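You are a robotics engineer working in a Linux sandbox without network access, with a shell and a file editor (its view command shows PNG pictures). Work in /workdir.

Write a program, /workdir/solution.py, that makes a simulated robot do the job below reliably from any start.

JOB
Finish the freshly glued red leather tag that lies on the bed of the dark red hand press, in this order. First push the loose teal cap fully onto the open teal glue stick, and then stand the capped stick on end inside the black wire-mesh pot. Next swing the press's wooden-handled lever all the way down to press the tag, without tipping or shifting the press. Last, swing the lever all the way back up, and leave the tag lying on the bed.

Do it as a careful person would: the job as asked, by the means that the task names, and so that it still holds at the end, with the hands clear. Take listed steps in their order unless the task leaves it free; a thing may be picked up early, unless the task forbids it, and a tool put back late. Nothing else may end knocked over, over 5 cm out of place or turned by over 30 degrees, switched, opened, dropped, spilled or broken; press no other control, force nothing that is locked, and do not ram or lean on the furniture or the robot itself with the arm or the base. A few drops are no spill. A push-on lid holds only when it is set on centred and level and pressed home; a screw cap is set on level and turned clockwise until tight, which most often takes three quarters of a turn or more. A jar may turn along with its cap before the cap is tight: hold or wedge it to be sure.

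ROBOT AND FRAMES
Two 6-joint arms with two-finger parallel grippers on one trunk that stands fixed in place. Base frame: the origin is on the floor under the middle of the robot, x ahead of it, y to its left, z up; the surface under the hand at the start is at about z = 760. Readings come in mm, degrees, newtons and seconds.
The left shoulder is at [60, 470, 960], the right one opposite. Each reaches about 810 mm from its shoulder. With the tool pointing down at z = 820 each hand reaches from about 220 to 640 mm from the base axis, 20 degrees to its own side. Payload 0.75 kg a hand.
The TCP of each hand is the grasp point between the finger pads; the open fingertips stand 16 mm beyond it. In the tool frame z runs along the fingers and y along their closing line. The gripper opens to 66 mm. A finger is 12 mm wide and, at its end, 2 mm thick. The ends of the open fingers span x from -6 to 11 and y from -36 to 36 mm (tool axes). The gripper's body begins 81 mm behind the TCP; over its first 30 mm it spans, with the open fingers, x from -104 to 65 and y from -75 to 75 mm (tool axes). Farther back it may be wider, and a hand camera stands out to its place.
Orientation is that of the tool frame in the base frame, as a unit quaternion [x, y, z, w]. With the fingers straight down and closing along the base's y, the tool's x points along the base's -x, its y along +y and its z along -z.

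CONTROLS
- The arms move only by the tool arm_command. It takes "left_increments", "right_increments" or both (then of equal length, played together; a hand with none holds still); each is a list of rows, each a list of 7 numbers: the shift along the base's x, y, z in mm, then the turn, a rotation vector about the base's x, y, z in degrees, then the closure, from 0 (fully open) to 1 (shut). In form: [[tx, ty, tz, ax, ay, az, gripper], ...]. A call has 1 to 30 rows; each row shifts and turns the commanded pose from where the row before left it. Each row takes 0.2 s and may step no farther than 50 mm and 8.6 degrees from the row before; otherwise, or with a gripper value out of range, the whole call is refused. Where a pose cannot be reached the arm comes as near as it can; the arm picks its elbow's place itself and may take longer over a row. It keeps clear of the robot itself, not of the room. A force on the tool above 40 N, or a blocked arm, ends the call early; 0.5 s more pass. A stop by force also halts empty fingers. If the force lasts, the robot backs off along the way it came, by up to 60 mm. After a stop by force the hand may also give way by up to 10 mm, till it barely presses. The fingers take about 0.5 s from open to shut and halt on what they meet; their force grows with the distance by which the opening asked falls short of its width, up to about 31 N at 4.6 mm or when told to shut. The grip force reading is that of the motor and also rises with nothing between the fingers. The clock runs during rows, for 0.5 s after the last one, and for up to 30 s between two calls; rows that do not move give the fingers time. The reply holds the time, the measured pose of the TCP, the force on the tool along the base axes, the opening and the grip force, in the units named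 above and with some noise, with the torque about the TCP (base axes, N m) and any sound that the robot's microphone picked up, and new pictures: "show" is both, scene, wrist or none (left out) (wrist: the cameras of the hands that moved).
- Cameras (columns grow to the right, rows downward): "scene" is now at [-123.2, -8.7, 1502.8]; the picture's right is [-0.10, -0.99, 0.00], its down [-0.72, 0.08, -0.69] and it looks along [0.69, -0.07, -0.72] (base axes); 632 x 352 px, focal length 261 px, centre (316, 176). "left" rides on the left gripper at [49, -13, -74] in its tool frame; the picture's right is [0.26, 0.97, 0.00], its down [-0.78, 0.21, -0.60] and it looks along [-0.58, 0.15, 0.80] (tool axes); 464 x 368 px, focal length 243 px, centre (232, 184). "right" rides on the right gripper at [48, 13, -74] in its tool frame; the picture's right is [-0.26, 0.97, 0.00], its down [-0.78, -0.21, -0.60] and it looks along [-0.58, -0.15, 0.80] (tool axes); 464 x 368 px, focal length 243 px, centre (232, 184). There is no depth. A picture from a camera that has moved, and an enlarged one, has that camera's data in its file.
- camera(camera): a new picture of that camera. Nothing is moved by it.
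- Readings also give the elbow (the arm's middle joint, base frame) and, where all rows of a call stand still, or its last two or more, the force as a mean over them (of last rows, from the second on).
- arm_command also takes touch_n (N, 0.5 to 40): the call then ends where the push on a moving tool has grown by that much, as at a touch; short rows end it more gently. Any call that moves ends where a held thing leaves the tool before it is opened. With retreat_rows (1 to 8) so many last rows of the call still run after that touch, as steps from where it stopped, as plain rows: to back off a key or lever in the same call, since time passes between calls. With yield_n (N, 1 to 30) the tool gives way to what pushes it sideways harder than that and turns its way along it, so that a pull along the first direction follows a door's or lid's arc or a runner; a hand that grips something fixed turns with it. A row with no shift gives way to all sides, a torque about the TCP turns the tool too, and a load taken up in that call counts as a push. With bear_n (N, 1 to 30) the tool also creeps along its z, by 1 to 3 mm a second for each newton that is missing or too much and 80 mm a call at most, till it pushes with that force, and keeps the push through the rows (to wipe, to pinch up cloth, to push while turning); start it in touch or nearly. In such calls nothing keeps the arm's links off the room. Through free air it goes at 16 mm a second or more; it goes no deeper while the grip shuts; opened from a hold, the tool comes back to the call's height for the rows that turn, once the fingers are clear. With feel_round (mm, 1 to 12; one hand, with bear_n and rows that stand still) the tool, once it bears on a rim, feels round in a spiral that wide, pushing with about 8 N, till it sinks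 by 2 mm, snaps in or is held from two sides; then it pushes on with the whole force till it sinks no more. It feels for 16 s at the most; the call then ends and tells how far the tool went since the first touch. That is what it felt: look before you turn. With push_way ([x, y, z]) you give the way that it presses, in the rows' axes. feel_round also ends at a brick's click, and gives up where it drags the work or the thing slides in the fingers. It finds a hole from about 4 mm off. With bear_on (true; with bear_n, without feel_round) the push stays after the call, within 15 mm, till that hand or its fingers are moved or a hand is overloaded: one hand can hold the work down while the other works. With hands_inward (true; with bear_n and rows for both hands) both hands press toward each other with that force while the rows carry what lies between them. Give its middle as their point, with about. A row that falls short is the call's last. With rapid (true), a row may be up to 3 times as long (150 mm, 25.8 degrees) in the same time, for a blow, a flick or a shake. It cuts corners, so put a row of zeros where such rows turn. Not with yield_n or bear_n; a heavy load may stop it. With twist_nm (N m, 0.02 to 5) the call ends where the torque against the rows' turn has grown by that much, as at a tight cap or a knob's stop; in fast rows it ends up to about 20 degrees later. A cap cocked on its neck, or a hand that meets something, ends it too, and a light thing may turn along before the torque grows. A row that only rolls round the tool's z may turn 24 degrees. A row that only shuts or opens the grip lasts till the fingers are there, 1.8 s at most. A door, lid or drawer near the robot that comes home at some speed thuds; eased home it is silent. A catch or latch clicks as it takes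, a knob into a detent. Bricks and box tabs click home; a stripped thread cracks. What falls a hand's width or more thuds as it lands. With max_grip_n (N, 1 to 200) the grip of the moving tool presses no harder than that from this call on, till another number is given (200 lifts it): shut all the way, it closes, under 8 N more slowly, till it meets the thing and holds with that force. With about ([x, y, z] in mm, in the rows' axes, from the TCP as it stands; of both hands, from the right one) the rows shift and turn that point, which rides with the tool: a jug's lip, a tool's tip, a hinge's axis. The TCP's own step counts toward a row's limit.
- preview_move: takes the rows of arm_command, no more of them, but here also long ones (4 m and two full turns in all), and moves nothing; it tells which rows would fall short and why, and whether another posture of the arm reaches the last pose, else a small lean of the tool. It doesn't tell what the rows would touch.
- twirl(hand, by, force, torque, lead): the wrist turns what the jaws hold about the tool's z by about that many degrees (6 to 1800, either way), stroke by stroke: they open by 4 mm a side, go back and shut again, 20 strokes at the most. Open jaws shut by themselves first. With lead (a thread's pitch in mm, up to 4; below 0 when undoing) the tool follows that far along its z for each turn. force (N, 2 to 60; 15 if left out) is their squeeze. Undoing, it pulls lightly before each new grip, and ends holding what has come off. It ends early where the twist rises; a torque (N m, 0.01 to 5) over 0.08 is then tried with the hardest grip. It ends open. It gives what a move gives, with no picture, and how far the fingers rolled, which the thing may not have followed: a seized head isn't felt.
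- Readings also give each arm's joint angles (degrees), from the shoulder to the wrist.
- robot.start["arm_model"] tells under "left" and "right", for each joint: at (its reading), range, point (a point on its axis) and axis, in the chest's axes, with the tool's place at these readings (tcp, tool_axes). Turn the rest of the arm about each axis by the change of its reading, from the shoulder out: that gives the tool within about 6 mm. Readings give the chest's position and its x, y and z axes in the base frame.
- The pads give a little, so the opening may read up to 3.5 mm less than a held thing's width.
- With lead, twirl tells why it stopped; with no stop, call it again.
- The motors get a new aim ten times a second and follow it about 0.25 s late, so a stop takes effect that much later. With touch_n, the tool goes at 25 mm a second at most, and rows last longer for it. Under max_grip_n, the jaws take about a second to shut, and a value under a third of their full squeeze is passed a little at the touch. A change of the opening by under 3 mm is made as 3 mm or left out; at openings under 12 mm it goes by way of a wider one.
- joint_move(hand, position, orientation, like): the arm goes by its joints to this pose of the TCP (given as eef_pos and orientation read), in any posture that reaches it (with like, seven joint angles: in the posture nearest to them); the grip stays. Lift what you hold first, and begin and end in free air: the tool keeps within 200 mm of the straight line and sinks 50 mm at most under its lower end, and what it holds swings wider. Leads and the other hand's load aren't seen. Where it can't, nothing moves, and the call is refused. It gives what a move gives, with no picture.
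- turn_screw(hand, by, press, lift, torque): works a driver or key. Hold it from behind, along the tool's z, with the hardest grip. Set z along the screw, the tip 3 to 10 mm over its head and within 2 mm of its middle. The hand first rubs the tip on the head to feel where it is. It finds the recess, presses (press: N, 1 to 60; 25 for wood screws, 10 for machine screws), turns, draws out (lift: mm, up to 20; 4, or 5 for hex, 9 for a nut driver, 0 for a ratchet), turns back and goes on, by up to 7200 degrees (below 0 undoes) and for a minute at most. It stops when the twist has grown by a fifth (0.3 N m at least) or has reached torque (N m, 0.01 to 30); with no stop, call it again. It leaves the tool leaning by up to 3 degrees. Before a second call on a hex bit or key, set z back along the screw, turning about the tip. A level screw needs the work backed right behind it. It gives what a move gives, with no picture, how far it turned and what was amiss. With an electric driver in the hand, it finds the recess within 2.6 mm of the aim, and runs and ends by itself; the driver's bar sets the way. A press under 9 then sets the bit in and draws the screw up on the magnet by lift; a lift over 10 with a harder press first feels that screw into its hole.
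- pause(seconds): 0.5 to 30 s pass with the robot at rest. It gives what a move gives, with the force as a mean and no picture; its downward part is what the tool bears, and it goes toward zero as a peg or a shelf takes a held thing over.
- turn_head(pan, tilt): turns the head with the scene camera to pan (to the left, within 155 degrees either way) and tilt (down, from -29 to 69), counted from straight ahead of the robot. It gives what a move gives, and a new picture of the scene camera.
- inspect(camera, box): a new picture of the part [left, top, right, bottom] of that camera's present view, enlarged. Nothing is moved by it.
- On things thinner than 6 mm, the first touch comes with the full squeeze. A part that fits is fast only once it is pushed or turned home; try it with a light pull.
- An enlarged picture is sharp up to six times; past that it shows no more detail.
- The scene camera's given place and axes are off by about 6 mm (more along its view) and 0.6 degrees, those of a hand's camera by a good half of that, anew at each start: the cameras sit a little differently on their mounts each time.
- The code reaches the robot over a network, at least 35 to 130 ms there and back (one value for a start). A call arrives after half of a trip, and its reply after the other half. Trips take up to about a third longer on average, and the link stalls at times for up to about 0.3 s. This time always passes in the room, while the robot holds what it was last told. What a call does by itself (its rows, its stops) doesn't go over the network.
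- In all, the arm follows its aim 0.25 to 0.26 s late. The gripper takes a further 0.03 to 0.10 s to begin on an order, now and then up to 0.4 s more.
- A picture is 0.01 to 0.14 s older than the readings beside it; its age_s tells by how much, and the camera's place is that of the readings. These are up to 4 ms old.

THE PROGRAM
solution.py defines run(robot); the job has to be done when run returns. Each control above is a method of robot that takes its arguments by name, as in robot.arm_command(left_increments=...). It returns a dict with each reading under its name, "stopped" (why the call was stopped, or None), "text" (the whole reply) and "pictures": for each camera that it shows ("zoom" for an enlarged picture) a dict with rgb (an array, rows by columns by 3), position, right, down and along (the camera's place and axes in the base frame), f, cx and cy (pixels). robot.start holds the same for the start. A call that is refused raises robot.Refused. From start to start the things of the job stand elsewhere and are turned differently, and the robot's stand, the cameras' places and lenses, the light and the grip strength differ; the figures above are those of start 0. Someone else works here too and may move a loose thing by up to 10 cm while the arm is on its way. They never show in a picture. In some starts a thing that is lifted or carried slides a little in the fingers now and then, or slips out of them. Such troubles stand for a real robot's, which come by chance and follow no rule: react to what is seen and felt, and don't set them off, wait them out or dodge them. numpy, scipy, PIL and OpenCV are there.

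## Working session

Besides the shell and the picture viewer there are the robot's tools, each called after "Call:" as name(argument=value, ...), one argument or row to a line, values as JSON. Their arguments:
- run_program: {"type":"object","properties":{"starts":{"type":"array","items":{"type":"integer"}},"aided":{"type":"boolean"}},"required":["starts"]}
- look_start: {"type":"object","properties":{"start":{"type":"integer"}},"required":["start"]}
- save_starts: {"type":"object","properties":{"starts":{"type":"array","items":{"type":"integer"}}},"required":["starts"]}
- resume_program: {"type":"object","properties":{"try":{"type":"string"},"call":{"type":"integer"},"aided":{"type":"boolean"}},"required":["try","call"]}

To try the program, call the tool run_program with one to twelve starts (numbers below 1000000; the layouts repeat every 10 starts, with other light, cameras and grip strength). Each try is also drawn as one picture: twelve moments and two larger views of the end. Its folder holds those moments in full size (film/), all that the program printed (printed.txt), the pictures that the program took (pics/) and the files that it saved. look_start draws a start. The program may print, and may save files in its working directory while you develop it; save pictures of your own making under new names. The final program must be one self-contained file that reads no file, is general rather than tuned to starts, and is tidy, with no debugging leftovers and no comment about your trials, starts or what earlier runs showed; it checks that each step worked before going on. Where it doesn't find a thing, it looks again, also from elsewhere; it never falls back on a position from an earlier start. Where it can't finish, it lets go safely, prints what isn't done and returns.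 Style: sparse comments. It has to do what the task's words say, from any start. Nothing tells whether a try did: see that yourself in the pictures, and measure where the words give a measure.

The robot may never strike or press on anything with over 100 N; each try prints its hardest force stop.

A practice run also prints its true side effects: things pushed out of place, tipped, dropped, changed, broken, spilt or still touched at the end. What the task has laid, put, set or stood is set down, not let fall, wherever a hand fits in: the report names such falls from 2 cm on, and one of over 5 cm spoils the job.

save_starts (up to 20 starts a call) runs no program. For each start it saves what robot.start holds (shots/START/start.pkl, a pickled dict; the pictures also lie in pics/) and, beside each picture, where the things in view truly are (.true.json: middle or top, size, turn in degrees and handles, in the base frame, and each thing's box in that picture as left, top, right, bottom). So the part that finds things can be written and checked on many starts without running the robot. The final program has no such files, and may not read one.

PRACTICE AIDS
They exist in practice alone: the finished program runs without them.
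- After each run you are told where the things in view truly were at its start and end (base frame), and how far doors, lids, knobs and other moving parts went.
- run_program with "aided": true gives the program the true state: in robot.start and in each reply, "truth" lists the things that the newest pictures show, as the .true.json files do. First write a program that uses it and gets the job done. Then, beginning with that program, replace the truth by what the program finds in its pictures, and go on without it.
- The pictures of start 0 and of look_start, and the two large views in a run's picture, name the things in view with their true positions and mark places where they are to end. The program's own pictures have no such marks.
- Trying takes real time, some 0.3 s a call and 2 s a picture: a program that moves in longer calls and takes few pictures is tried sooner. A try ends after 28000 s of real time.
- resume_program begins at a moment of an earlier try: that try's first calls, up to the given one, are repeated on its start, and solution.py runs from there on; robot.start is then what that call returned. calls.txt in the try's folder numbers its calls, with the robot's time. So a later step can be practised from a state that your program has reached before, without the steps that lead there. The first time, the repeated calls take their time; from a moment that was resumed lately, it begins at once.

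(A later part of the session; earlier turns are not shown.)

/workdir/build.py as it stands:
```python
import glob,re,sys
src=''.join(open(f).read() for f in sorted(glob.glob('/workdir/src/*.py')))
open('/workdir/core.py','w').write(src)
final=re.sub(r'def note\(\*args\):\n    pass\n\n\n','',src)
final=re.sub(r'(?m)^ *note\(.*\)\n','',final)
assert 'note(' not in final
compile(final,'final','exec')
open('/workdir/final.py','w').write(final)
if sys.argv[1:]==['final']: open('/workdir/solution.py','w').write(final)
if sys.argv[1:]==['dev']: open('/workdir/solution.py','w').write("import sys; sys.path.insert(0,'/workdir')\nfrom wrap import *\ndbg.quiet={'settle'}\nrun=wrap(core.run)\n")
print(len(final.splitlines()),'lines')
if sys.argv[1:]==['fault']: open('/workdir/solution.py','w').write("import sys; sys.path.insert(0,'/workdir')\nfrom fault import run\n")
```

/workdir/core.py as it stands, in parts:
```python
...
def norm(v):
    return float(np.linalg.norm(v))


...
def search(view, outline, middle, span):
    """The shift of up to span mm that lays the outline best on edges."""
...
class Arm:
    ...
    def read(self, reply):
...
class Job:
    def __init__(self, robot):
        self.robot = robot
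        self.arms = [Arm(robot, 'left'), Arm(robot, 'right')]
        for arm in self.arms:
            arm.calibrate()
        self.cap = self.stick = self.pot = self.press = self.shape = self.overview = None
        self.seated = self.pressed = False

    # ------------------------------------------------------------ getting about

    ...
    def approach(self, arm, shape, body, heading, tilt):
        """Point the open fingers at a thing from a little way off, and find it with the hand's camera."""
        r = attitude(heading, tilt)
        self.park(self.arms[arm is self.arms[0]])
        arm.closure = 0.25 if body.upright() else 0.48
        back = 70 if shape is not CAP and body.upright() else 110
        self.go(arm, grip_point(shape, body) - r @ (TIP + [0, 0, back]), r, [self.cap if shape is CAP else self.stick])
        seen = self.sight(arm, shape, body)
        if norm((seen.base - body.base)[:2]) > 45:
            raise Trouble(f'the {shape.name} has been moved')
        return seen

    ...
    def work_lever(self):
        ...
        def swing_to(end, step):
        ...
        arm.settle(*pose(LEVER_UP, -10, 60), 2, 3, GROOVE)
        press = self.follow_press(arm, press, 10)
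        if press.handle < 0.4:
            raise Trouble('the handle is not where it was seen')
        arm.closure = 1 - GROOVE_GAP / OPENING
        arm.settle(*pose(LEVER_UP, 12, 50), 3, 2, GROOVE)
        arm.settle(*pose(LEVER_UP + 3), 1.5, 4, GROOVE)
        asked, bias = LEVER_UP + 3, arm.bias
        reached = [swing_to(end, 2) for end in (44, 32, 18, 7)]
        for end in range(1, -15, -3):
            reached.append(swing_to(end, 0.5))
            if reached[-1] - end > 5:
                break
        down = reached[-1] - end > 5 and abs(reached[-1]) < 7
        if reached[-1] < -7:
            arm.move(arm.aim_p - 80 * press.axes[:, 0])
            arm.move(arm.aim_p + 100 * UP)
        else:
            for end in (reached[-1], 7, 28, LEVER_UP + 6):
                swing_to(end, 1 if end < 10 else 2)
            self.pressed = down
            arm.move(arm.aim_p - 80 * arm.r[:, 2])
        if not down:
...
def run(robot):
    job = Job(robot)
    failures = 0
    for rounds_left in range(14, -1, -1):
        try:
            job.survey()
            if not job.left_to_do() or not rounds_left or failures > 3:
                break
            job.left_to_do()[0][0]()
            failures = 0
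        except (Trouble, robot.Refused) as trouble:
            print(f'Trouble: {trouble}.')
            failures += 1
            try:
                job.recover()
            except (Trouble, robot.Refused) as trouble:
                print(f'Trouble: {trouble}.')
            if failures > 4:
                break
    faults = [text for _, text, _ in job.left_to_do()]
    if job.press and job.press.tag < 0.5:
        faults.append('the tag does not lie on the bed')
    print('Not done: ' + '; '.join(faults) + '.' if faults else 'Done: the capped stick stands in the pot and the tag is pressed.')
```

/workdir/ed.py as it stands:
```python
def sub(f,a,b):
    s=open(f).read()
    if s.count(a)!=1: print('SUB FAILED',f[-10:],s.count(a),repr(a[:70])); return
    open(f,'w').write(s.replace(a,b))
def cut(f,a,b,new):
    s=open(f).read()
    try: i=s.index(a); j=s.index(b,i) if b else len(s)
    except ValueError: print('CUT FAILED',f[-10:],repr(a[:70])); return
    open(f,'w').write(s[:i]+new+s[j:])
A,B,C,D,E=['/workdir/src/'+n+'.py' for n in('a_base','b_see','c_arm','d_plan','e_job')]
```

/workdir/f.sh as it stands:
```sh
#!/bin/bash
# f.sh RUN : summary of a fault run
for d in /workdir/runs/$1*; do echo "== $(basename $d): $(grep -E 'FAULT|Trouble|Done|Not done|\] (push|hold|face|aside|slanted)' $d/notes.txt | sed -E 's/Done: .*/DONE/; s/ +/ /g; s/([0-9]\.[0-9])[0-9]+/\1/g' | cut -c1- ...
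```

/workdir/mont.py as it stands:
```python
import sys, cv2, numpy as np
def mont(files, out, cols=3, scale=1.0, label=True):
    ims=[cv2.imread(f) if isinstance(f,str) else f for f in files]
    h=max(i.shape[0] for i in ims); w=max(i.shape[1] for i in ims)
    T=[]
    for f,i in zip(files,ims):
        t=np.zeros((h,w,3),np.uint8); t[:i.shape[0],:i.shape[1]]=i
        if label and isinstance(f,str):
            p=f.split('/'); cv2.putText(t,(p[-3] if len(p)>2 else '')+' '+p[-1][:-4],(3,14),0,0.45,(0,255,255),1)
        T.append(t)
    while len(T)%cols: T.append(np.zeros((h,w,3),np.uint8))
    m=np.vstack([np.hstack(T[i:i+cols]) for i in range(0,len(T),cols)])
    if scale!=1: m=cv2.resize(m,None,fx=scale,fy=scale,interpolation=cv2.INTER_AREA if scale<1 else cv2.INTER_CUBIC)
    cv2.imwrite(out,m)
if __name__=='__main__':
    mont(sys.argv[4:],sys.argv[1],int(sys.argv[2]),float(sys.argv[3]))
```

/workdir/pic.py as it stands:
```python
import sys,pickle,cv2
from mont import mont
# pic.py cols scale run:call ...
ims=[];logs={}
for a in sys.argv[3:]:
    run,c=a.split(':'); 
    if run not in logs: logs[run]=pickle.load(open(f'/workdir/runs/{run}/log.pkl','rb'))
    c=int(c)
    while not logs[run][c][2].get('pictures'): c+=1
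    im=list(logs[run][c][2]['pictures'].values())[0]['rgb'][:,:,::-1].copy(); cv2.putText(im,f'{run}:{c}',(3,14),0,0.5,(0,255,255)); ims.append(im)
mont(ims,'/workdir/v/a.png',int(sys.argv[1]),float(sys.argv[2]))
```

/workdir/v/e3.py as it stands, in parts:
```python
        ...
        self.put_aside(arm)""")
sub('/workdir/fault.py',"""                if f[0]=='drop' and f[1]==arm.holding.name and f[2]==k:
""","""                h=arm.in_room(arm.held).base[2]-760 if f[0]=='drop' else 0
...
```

```bash
cd /workdir && ./f.sh 040 60; grep -n "lean" -A32 runs/040_start234/notes.txt | cut -c1-170 | grep -v "route\|twist"
```

```text
== 040_start234: [8] hold right 12 36.8|[12] face 0.7 31.4|FAULT drop ['drop', 'cap', 0, 1.0, [0, 0, 0, 0, 0, 0]] [375.|Trouble: the right arm was stopped.|[40] hold right 12 50.2|[56] aside [ 440. -245. 760.] 0 12.1 7.0|[82] slanted right [60 10] 0|[85] slanted right [39.8 30. ] 1|[89] face 1.3 47.0|[89] slanted right [39.8 15. ] 1|[106] aside [ 320. -105. 760.] -30 15.0 19.4|[131] slanted right [60 10] 0|[134] slanted right [24.1 30. ] 3|[138] face 1.2 47.5|[138] slanted right [24.1 40. ] 3|[158] aside [ 320. -175. 760.] 15 -38.0 19.8|[183] hold right 12 50.3|[187] face 0.5 28.6|[226] push 12 ['snap']|[236] hold right 18 32.0|DONE|
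== 040_start239: [8] hold right 12 41.2|[12] face 0.2 28.8|FAULT drop ['drop', 'cap', 0, 1.0, [0, 0, 0, 0, 0, 0]] [419.|Trouble: the right arm was stopped.|[42] slanted left [ 0 10] 22|[47] slanted right [104.1 40. ] 115|Trouble: there is no room for the hand.|[53] slanted left [ 0 10] 22|[58] slanted right [105.6 30. ] 4|[63] face 71.7 47.7|[63] slanted left [-74.3 40. ] 113|Trouble: there is no room for the hand.|[69] slanted left [ 0 10] 22|[74] slanted right [105.8 30. ] 4|[79] face 74.0 47.0|[79] slanted left [-74.1 40. ] 113|Trouble: there is no room for the hand.|Not done: the cap is not on the glue stick; the glue stick d|
== 040_start240: [8] hold right 12 38.7|[12] face 0.9 25.9|FAULT drop ['drop', 'cap', 0, 0.0, [0, 0, 0, 0, 0, 0]] [471.|Trouble: the right arm was stopped.|[45] hold right 12 34.6|[49] face 26.7 24.9|[49] slanted right [60 40] 2|[66] aside [320. -70. 760.] -30 -38.0 16.5|[89] slanted right [60 10] 0|[92] slanted right [22.2 30. ] 3|[96] face 1.3 49.1|[96] slanted right [22.2 40. ] 3|[113] aside [ 340. -140. 760.] 0 -38.0 8.6|[139] hold right 12 48.9|[143] face 0.7 28.3|FAULT drop ['drop', 'cap', 0, 0.0, [0, 0, 0, 0, 0, 0]] [341.|Trouble: the right arm was stopped.|[165] aside [320. -70. 760.] 0 11.8 0.9|[193] hold right 12 55.6|[197] face 0.8 25.5|FAULT drop ['drop', 'cap', 0, 0.0, [0, 0, 0, 0, 0, 0]] [322.|Trouble: the right arm was stopped.|[214] aside [ 440. -210. 760.] 0 11.6 3.6|FAULT drop ['drop', 'cap', 0, 0.0, [0, 0, 0, 0, 0, 0]] [440.|Trouble: the right arm was stopped.|FAULT drop ['drop', 'cap', 0, 0.0, [0, 0, 0, 0, 0, 0]] [424.|Trouble: the right arm was stopped.|FAULT drop ['drop', 'cap', 0, 0.0, [0, 0, 0, 0, 0, 0]] [423.|Trouble: the right arm was stopped.|FAULT drop ['drop', 'cap', 0, 0.0, [0, 0, 0, 0, 0, 0]] [407.|Trouble: the right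 arm was stopped.|FAULT drop ['drop', 'cap', 0, 0.0, [0, 0, 0, 0, 0, 0]] [406.|Trouble: the right arm was stopped.|FAULT drop ['drop', 'cap', 0, 0.0, [0, 0, 0, 0, 0, 0]] [391.|Trouble: the right arm was stopped.|FAULT drop ['drop', 'cap', 0, 0.0, [0, 0, 0, 0, 0, 0]] [391.|Trouble: the right arm was stopped.|Not done: the cap is not on the glue stick; the glue stick d|
== 040_start241: [8] hold right 12 30.4|[12] face 0.4 29.7|[49] push 12 ['snap']|[59] hold right 24 58.6|DONE|
== 040_start242: [8] hold right 12 39.6|[12] face 0.6 22.7|[44] push 12 ['snap']|[54] hold right 40 50.6|FAULT drop ['drop', 'capped stick', 0, 0.0, [0, 0, 0, 0, 0, |Trouble: the right arm was stopped.|Trouble: not all things of the job are in sight.|Trouble: not all things of the job are in sight.|Trouble: not all things of the job are in sight.|Trouble: not all things of the job are in sight.|Not done: the cap is not on the glue stick; the glue stick d|
== 040_start248: [8] hold right 12 40.7|[12] face 0.2 29.7|[47] push 12 ['snap']|[57] hold right 12 50.6|FAULT drop ['drop', 'capped stick', 0, 0.0, [0, 0, 0, 0, 0, |Trouble: the right arm was stopped.|DONE|
239:[296] lean 12.0 567.85
241-[298] press [552.45  52.95 757.27] [ 0.43 -0.04 -0.22] 48.19 0.88 1.0 1.0
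243-[302] press [551.55  50.25 757.96] [ 0.03  0.28 -0.47] 48.19 0.72 0.83 0.94
245-[309] lever 44 45.69 1.93 13.9 [ 23.2  -21.49   3.9 ]
246-[310] lever 32 35.99 1.66 14.2 [ 18.89 -16.48   3.59]
247-[311] lever 18 21.7 2.13 14.2 [ 16.88 -14.95   1.38]
248-[312] lever 7 11.68 -0.06 14.2 [-2.2   7.68  4.97]
249-[313] lever 1 6.6 0.45 13.9 [ 4.14 -1.1   7.79]
250-[314] lever 6.6 10.5 1.42 13.9 [ 0.01  0.51 -6.54]
251-[315] lever 7 11.48 2.19 13.9 [ 1.46 -0.34 -6.68]
252-[316] lever 28 31.92 2.23 13.9 [-12.66  14.33  -2.76]
253-[317] lever 54.0 54.76 5.45 13.9 [-21.51  19.47  -7.98]
255-[321] press [552.28  50.67 748.77] [-0.25  0.25 -0.39] 48.22 0.85 1.0 1.0
256-[321] pot [497.92 -92.15 763.05] [1.   0.97 0.94]
257-[322] identify [('cap', 0.55, 1), ('cap', 0.56, 0), ('cap', 0.49, 0)]
258-[323] identify [('open stick', 0.33, 1), ('open stick', 0.41, 0), ('open stick', 0.23, 0)]
259-[324] in pot [511.98 -84.02 763.73] 0.8 [0.6  1.   0.57 0.88 1.   1.   0.78]
260-[324] survey capped stick None [511.98 -84.02 763.73] [500.87 -92.25 760.  ] [542.1   49.84 760.  ]
261-Done: the capped stick stands in the pot and the tag is pressed.
```

View /workdir/runs/040_start242/film.png

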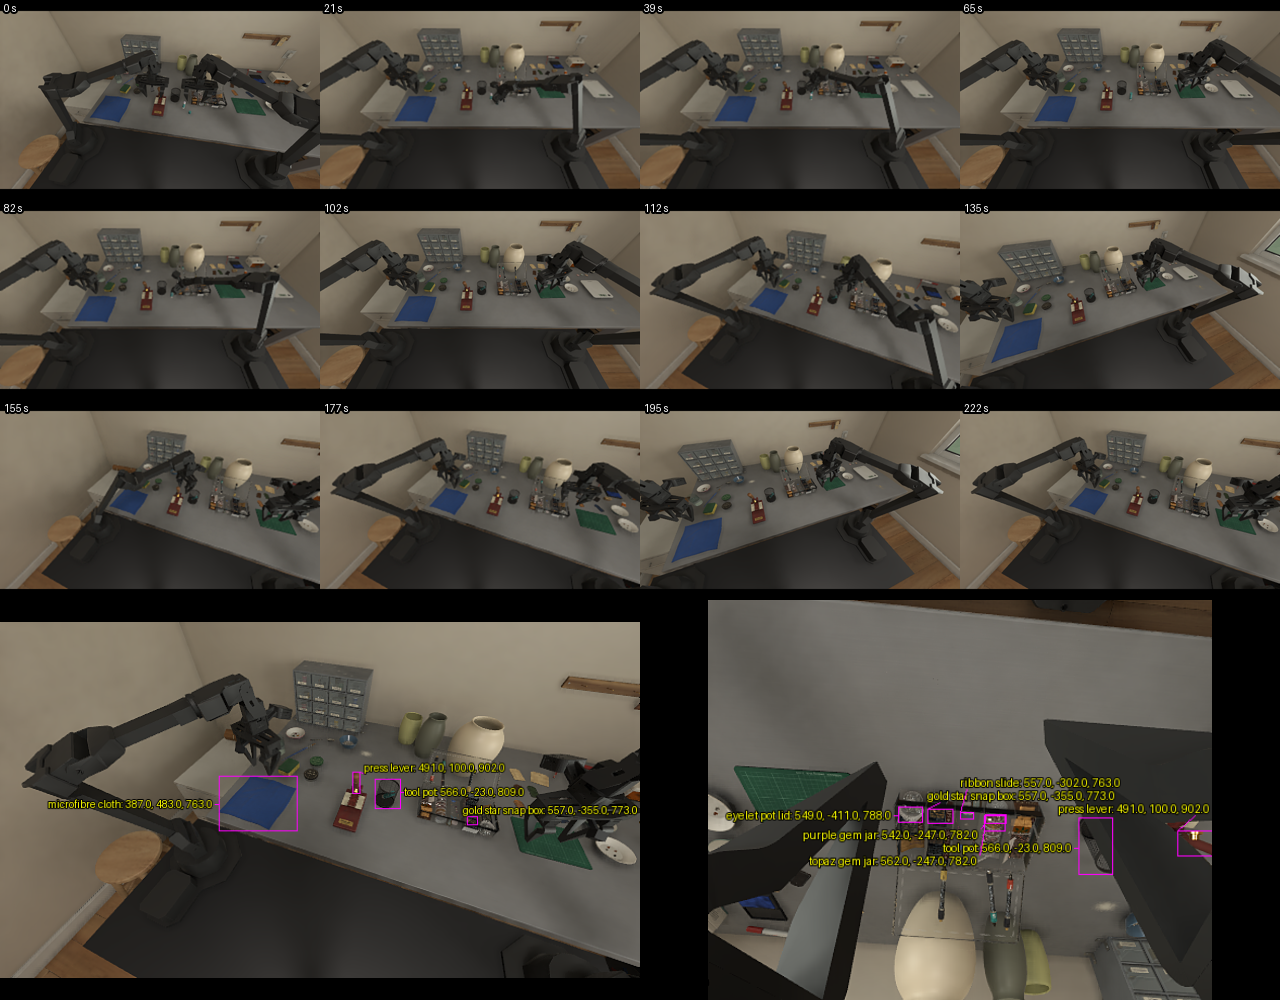

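```bash
cd /workdir && grep -A14 FAULT runs/040_start242/notes.txt | cut -c1-170; grep -h "lever" runs/0[23]*/notes.txt runs/040*/notes.txt | grep "\] lever" | awk '$3==7||$3==1||$3==-2||$3==-5||$3==-8||$3==-11 {if ($3==7 && last!=18) next; if($3==7) printf "\n"; printf "%s:%s(%s) ",$3,$4,$NF} {last=$3}' | tail -45
```

```text
FAULT drop ['drop', 'capped stick', 0, 0.0, [0, 0, 0, 0, 0, 0]] [536.3, -47.7, 953.4]
[79] stopped FAKE: held thing left the tool
Trouble: the right arm was stopped.
[80] route 0 None 119.86
[83] press [564.89 107.98 771.97] [ 0.26 -0.65 -0.22] 48.29 0.85 1.0 1.0
[83] pot [565.84 -15.78 785.51] [1. 1. 1.]
[84] in pot [606.1  -37.46 723.37] 0.25 [0.   0.   0.07 0.5  0.29 0.72 0.5 ]
[84] survey None None None [592.49 -16.32 760.  ] [576.29 109.84 760.  ]
[87] in pot [626.99 -41.12 764.28] 0.2 [0.23 0.29 0.21 0.   0.   0.   0.61]
[87] survey None None None [592.49 -16.32 760.  ] [576.29 109.84 760.  ]
[90] in pot [565.99 -36.82 764.18] 0.21 [0.   0.   0.   0.5  0.25 0.78 0.22]
[90] survey None None None [592.49 -16.32 760.  ] [576.29 109.84 760.  ]
[90] route 0 None 233.45
[93] identify [('open stick', 0.02, 0)]
[94] in pot [571.59 -26.7  763.78] 0.18 [0.25 0.   0.21 0.25 0.   0.   0.5 ]
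7:19.4(5.18]) 1:8.91(-2.05]) 
7:10.34(6.57]) 1:5.16(8.03]) -2:2.4(8.74]) -5:0.37(17.03]) 
7:12.47(7.56]) 1:6.0(8.83]) 
7:14.72(6.86]) 1:8.67(7.83]) 
7:9.27(5.52]) 1:4.85(8.11]) -2:1.29(6.89]) -5:-0.31(12.81]) -8:-0.56(21.18]) 
7:9.68(5.64]) 1:5.73(8.47]) -2:2.73(8.38]) -5:-0.35(9.16]) -8:-0.59(]) 
7:8.93(]) 1:5.22(7.64]) -2:2.66(]) -5:-0.58(10.32]) -8:-0.74(19.43]) 
7:8.71(6.64]) 1:4.43(8.47]) -2:1.64(8.93]) -5:-0.42(16.68]) -8:-3.97(14.93]) -11:-4.01(24.28]) 
7:10.58(7.91]) 1:4.37(8.82]) -2:1.4(]) -5:-1.31(10.18]) -8:-3.37(]) -11:-3.45(29.13]) 
7:10.09(7.87]) 1:4.68(9.15]) -2:1.39(8.92]) -5:-0.19(13.24]) -8:-3.45(14.11]) -11:-3.54(25.03]) 
7:9.75(5.38]) 1:4.18(7.52]) -2:1.25(7.71]) -5:-0.59(15.02]) -8:-0.64(20.86]) 
7:8.96(4.22]) 1:3.91(7.24]) -2:1.05(7.94]) -5:-0.69(12.22]) -8:-0.7(20.43]) 
7:10.9(7.65]) 1:4.53(8.67]) -2:1.89(8.79]) -5:-0.02(11.81]) -8:-0.36(15.24]) 
7:9.56(]) 1:4.76(8.48]) -2:1.85(8.04]) -5:-0.25(11.54]) -8:-0.72(18.83]) 
7:10.49(7.98]) 1:4.92(9.16]) -2:1.54(]) -5:-0.09(16.19]) -8:-0.23(23.33]) 
7:9.43(6.06]) 1:4.74(8.68]) -2:1.4(8.34]) -5:-0.62(14.25]) -8:-0.67(20.63]) 
7:9.14(6.32]) 1:3.45(8.09]) -2:0.56(8.15]) -5:-0.58(15.81]) -8:-0.73(19.75]) 
7:9.52(8.32]) 1:3.06(8.83]) -2:-0.22(10.39]) -5:-0.29(]) -8:-0.29(22.66]) 
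7:8.75(8.17]) 1:2.8(8.92]) -2:-0.68(8.81]) -5:-0.85(21.35]) -8:-0.78(23.27]) 
7:8.35(7.19]) 1:2.5(7.77]) -2:0.09(9.03]) -5:-0.3(17.52]) -8:-0.49(21.44]) 
7:8.44(7.48]) 1:2.89(7.37]) -2:-0.04(7.36]) -5:-0.79(]) -8:-0.8(23.97]) 
7:10.45(7.21]) 1:4.82(8.01]) -2:1.69(8.03]) -5:-0.18(14.57]) -8:-0.3(20.12]) 
7:10.13(7.24]) 1:3.78(7.46]) -2:0.79(7.58]) -5:-0.25(12.73]) -8:-0.56(21.22]) 
7:9.3(7.45]) 1:3.85(8.78]) -2:0.55(9.14]) -5:-0.21(19.32]) -8:-0.2(25.79]) 
7:10.14(7.02]) 1:4.77(8.22]) -2:1.7(8.68]) -5:-0.46(12.11]) -8:-0.74(22.85]) 
7:9.72(7.71]) 1:3.83(7.76]) -2:0.98(8.34]) -5:-0.24(15.15]) -8:-0.36(19.48]) 
7:9.46(]) 1:3.26(8.69]) -2:-0.01(8.71]) -5:-0.78(13.92]) -8:-0.82(21.44]) 
7:8.74(8.51]) 1:2.89(8.49]) -2:-0.17(9.13]) -5:-0.36(20.11]) -8:-0.36(23.82]) 
7:10.01(8.03]) 1:3.9(7.11]) -2:1.23(]) -5:-0.2(11.82]) -8:-0.39(21.04]) 
7:9.48(5.36]) 1:4.75(8.37]) -2:1.6(8.86]) -5:0.18(12.97]) 
7:9.06(5.24]) 1:4.74(8.79]) -2:2.05(7.97]) -5:-0.13(16.61]) -8:-0.17(24.17]) 
7:9.51(6.82]) 1:4.65(8.73]) -2:1.4(9.27]) -5:-0.5(16.85]) -8:-0.6(22.66]) 
7:9.36(4.65]) 1:4.47(8.96]) -2:1.19(9.24]) -5:-0.54(17.83]) -8:-0.56(20.52]) 
7:10.12(7.08]) 1:4.07(7.89]) -2:1.33(7.74]) -5:-0.25(]) -8:-0.52(18.81]) 
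7:9.18(6.42]) 1:4.23(7.24]) -2:0.27(6.24]) -5:-0.84(11.33]) -8:-1.14(17.68]) 
7:9.37(6.48]) 1:3.95(7.01]) -2:1.04(7.38]) -5:-0.76(9.11]) -8:-0.9(21.08]) 
7:8.87(5.23]) 1:3.5(8.66]) -2:0.32(8.69]) -5:-0.43(19.87]) -8:-0.54(24.21]) 
7:9.78(9.17]) 1:3.41(8.38]) -2:0.51(8.85]) -5:-0.45(18.37]) -8:-0.42(27.65]) 
7:7.37(]) 1:2.69(8.11]) -2:-0.19(7.42]) -5:-0.7(18.07]) -8:-0.85(25.85]) 
7:7.78(6.13]) 1:3.29(7.28]) -2:0.45(6.88]) -5:-0.6(12.14]) -8:-0.79(21.16]) 
7:8.13(3.86]) 1:2.87(6.92]) -2:-0.02(7.03]) -5:-0.56(17.75]) -8:-0.67(25.56]) 
7:8.99(8.13]) 1:2.52(8.49]) -2:-0.35(10.13]) -5:-0.52(]) -8:-0.47(28.47]) 
7:11.68(4.97]) 1:6.6(7.79]) 
7:8.21(7.16]) 1:1.8(7.61]) -2:-0.77(8.27]) -5:-0.93(18.51]) -8:-0.91(20.61]) 
7:9.11(6.74]) 1:4.42(8.78]) -2:1.47(]) -5:-0.49(13.68]) -8:-0.51(19.75]) 
```

```bash
cd /workdir && python3 pic.py 3 1 040_start242:78 040_start242:84 040_start242:94 040_start239:41 040_start239:45 040_start239:62
```

```text
(no output)
```

View /workdir/v/a.png

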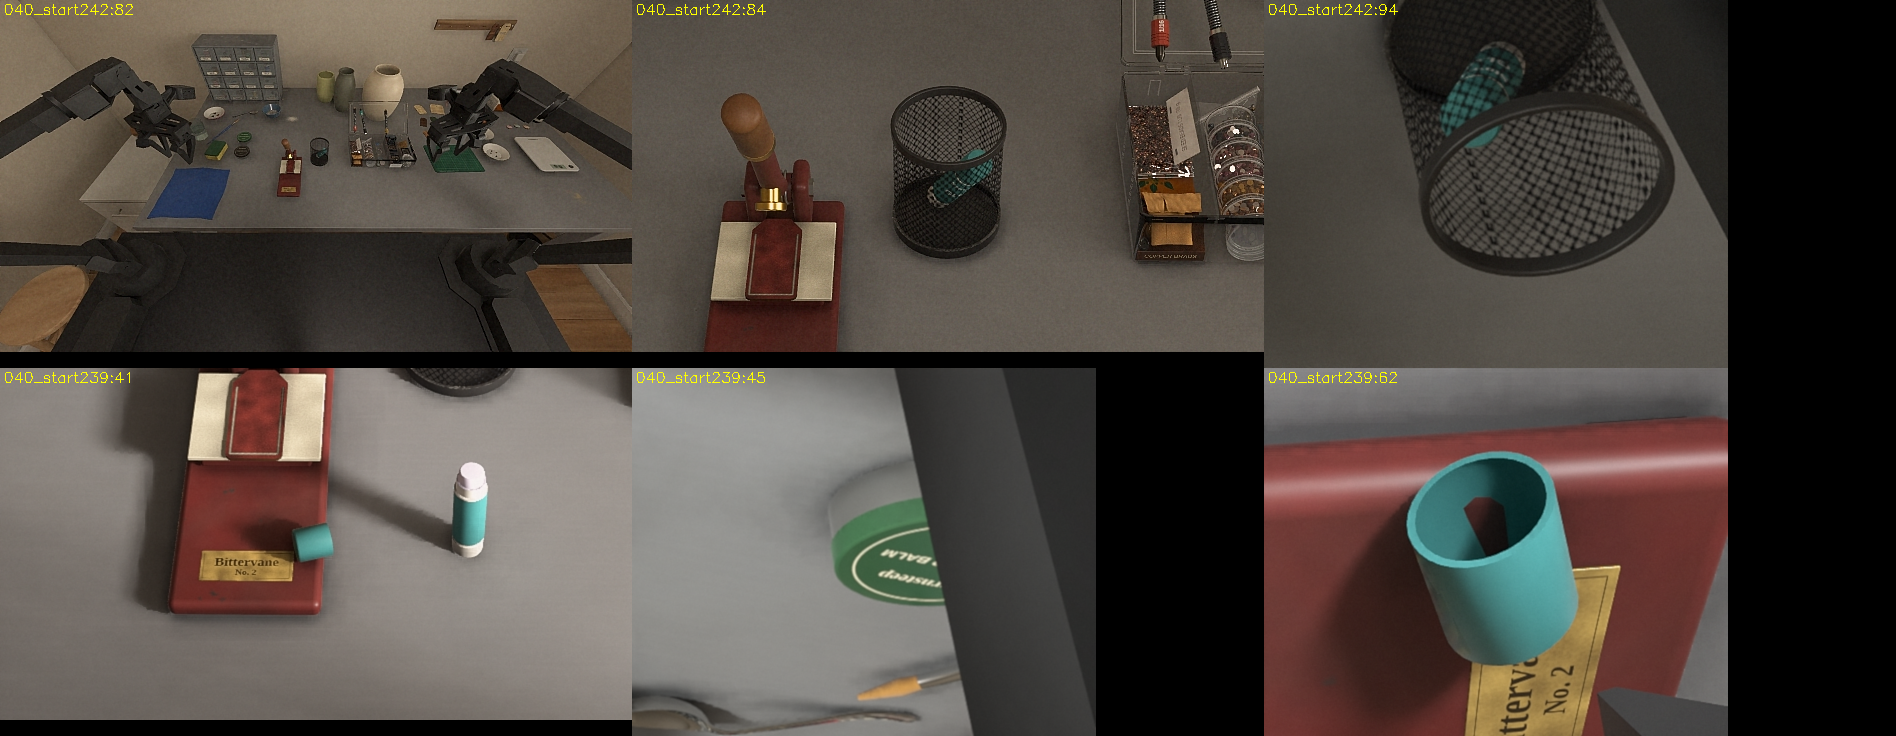

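```bash
cd /workdir && cat > v/t14.py <<'E'
import glob,re,numpy as np
np.set_printoptions(precision=0,suppress=True,linewidth=200)
caps={0:(430,-150),4:(430,-200),5:(480,-100),6:(430,-100),7:(430,-50)}
pots=[(571,-29),(524,-69),(566,-23),(589,-89),(509,-94),(534,11),(507,0),(649,154),(454,-46),(582,-33)]
seen=set()
for d in sorted(glob.glob('/workdir/runs/0[2-9]*')):
    s=int(d.split('start')[1])
    try: t=open(d+'/notes.txt').read()
    except: continue
    m=re.search(r'survey open stick \[(.*?)\] \[(.*?)\] \[(.*?)\] \[(.*?)\]',t)
    if not m or s in seen: continue
    seen.add(s)
    v=[np.array(x.split(),float) for x in m.groups()]
    pf=np.array(re.search(r'\] pot \[(.*?)\]',t).group(1).split(),float)
    tc=np.array(re.search(r'track cap \[(.*?)\]',t).group(1).split(),float)
    c=np.array(caps.get(s%10,caps[0])); p=np.array(pots[s%10])
    print('%4d'%s,'cap err',v[0][:2]-c,'pot err',v[2][:2]-p,'free',pf-np.r_[p,760],'hand-scene',tc-v[0], '%.0f'%np.linalg.norm((tc-v[0])[:2]))
E
python3 v/t14.py
```

```text
  20 cap err [-5.  0.] pot err [-6.  1.] free [-12.   1.   5.] hand-scene [  2. -13.  -2.] 13
  21 cap err [9. 4.] pot err [10.  5.] free [2. 5. 8.] hand-scene [-15. -10.   7.] 18
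  23 cap err [-5. -3.] pot err [-9. -3.] free [-4. -4. -5.] hand-scene [6. 0. 2.] 6
  25 cap err [2. 9.] pot err [ 3. 10.] free [-10.  10.  13.] hand-scene [ -9. -17.   8.] 20
  27 cap err [-1. -2.] pot err [ 0. -1.] free [-11.  -3.  10.] hand-scene [1. 6. 2.] 6
  28 cap err [-11.   3.] pot err [-12.   3.] free [-15.   3.   4.] hand-scene [ 5. -3.  8.] 6
  30 cap err [ 8. 14.] pot err [ 7. 13.] free [ 7. 13.  0.] hand-scene [-12. -27.  -2.] 29
  32 cap err [-1. -0.] pot err [-2. -0.] free [-6.  0.  4.] hand-scene [-1.  4.  3.] 4
  34 cap err [21. 11.] pot err [22. 14.] free [ 6. 16. 17.] hand-scene [-21. -20.  -5.] 29
  36 cap err [-12.   8.] pot err [-12.   8.] free [-16.   8.   5.] hand-scene [ 6. -6.  1.] 9
  38 cap err [ 3. -9.] pot err [ 4. -8.] free [-4. -8.  9.] hand-scene [-3. 11. -4.] 11
  39 cap err [ 3. -1.] pot err [2. 2.] free [-7.  2.  9.] hand-scene [-5. -7. -1.] 9
  41 cap err [  3. -12.] pot err [  4. -12.] free [ -3. -11.   8.] hand-scene [-8.  8.  0.] 11
  45 cap err [16. -7.] pot err [17. -3.] free [-3. -4. 20.] hand-scene [-22.   0.   2.] 22
  52 cap err [13. -8.] pot err [17. -4.] free [-8. -3. 24.] hand-scene [-15.  11.   3.] 18
  53 cap err [ 6. -3.] pot err [ 8. -1.] free [-8.  0. 15.] hand-scene [-5.  0.  2.] 5
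  54 cap err [ 1. -5.] pot err [ 2. -2.] free [-12.  -1.  15.] hand-scene [-7. -5. -0.] 9
  55 cap err [17.  3.] pot err [16.  3.] free [15.  3.  2.] hand-scene [-22. -11.   2.] 25
  56 cap err [7. 1.] pot err [8. 4.] free [-9.  4. 18.] hand-scene [-12.   1.   3.] 12
  57 cap err [-6. 11.] pot err [-8. 10.] free [-10.  10.   2.] hand-scene [ 7. -7.  3.] 10
  61 cap err [-6.  2.] pot err [-6.  2.] free [-12.   2.   6.] hand-scene [ 1. -7.  0.] 7
   1 cap err [-12.  -1.] pot err [-13.  -0.] free [-19.   0.   7.] hand-scene [ 7. -3.  1.] 8
 200 cap err [16. -0.] pot err [19.  3.] free [-2.  3. 20.] hand-scene [-20. -11.  -2.] 22
 203 cap err [  1. -11.] pot err [ 2. -9.] free [-13.  -8.  13.] hand-scene [1. 8. 1.] 8
 205 cap err [-8. -5.] pot err [-9. -4.] free [-18.  -4.   9.] hand-scene [ 2. -2.  1.] 2
 208 cap err [-11.  -7.] pot err [-12.  -7.] free [-12.  -8.  -0.] hand-scene [7. 9. 3.] 12
 103 cap err [9. 3.] pot err [10.  4.] free [-0.  5. 10.] hand-scene [-8. -7.  2.] 11
 104 cap err [-4.  2.] pot err [-3.  2.] free [-11.   3.   9.] hand-scene [ -1. -10.  -1.] 10
 105 cap err [14. -5.] pot err [16. -1.] free [-9. -2. 25.] hand-scene [-17.  -2.  -4.] 17
 106 cap err [ 3. -8.] pot err [ 5. -8.] free [-10.  -7.  16.] hand-scene [-9. 10.  4.] 13
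 107 cap err [-5. -3.] pot err [-3. -1.] free [-19.  -4.  14.] hand-scene [5. 7. 3.] 8
 210 cap err [8. 4.] pot err [8. 6.] free [-2.  6. 10.] hand-scene [-12. -16.  -1.] 20
 213 cap err [-6. -1.] pot err [-7.  0.] free [-11.   0.   3.] hand-scene [ 7. -2.  1.] 7
 215 cap err [-15.  -7.] pot err [-17.  -8.] free [-14.  -9.  -3.] hand-scene [9. 0. 0.] 9
 218 cap err [14. -5.] pot err [15. -2.] free [-2. -1. 20.] hand-scene [-14.   7.  -3.] 16
 220 cap err [ -7. -10.] pot err [ -9. -11.] free [-12. -11.   3.] hand-scene [ 5.  0. -2.] 5
 221 cap err [-9.  9.] pot err [-12.   9.] free [-12.   9.   0.] hand-scene [  5. -12.   0.] 13
 223 cap err [-2. -1.] pot err [-3.  0.] free [-13.   1.  10.] hand-scene [ 3. -2.  1.] 3
 226 cap err [  4. -10.] pot err [ 2. -9.] free [-2. -9.  4.] hand-scene [-10.  11.   2.] 15
 230 cap err [-6.  3.] pot err [-6.  3.] free [-14.   4.   9.] hand-scene [  2. -16.  -2.] 16
 231 cap err [-11.  -3.] pot err [-14.  -2.] free [-18.  -2.   4.] hand-scene [ 6. -2. -0.] 7
 234 cap err [-7.  1.] pot err [-8.  2.] free [-12.   2.   4.] hand-scene [  2. -10.  -0.] 10
 237 cap err [-0.  6.] pot err [4. 4.] free [-6.  2.  9.] hand-scene [ 1. -2.  2.] 2
 239 cap err [-2.  3.] pot err [-4.  1.] free [-4.  1.  0.] hand-scene [  0. -10.  -1.] 10
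 240 cap err [20. -7.] pot err [24. -6.] free [ 8. -6. 15.] hand-scene [-24.  -5.  -2.] 24
 241 cap err [-0. -5.] pot err [-3. -4.] free [-4. -4.  1.] hand-scene [-4. -1.  1.] 4
 242 cap err [21.  4.] pot err [26.  7.] free [-0.  7. 26.] hand-scene [-22.   0.   2.] 22
 248 cap err [-3. -4.] pot err [-3. -4.] free [-10.  -3.   9.] hand-scene [ 2.  8. -3.] 8
```

```bash
cd /workdir && cat > v/e4.py <<'E'
from ed import *
cut(E,"        reached = [swing_to(end, 2) for end in (44, 32, 18, 7)]","        if reached[-1] < -7:",'''        reached = [swing_to(end, 2) for end in (44, 32, 18, 7)]
        for end in range(2, -20, -3):
            reached.append(swing_to(end, 0.5))
            down = reached[-2] - reached[-1] < 0.8 and -7 < reached[-1] < 2.5
            if down or reached[-1] < -7 or reached[-1] - end > 13:
                break
''')
sub(E,"if norm((seen.base - body.base)[:2]) > 45:","if norm((seen.base - body.base)[:2]) > 45 + 15 * self.failures:")
sub(E,"        self.seated = self.pressed = False\n","        self.seated = self.pressed = False\n        self.failures = 0\n")
sub(E,"    failures = 0\n    for rounds_left","    for rounds_left")
sub(E,"or failures > 3:","or job.failures > 3:")
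sub(E,"            failures = 0\n","            job.failures = 0\n")
sub(E,"            failures += 1\n","            job.failures += 1\n")
sub(E,"            if failures > 4:","            if job.failures > 4:")
sub('/workdir/fault.py',"f[2]=0","f[2]=999")
E
python3 v/e4.py && python3 build.py dev; cat s.sh
```

```text
1488 lines
#!/bin/bash
# s.sh RUN : short summary
for d in /workdir/runs/$1*; do echo "== $(basename $d): $(grep -E 'Trouble|Done|Not done|\] push|\] hold|\] face|aside' $d/notes.txt | sed -E 's/\[[-0-9., ]+\]$//; s/Done: .*/DONE/' | cut -c1-90 | tr '\n' '|') rel x$(grep -c '\] rel' $d/notes.txt)"; done
```

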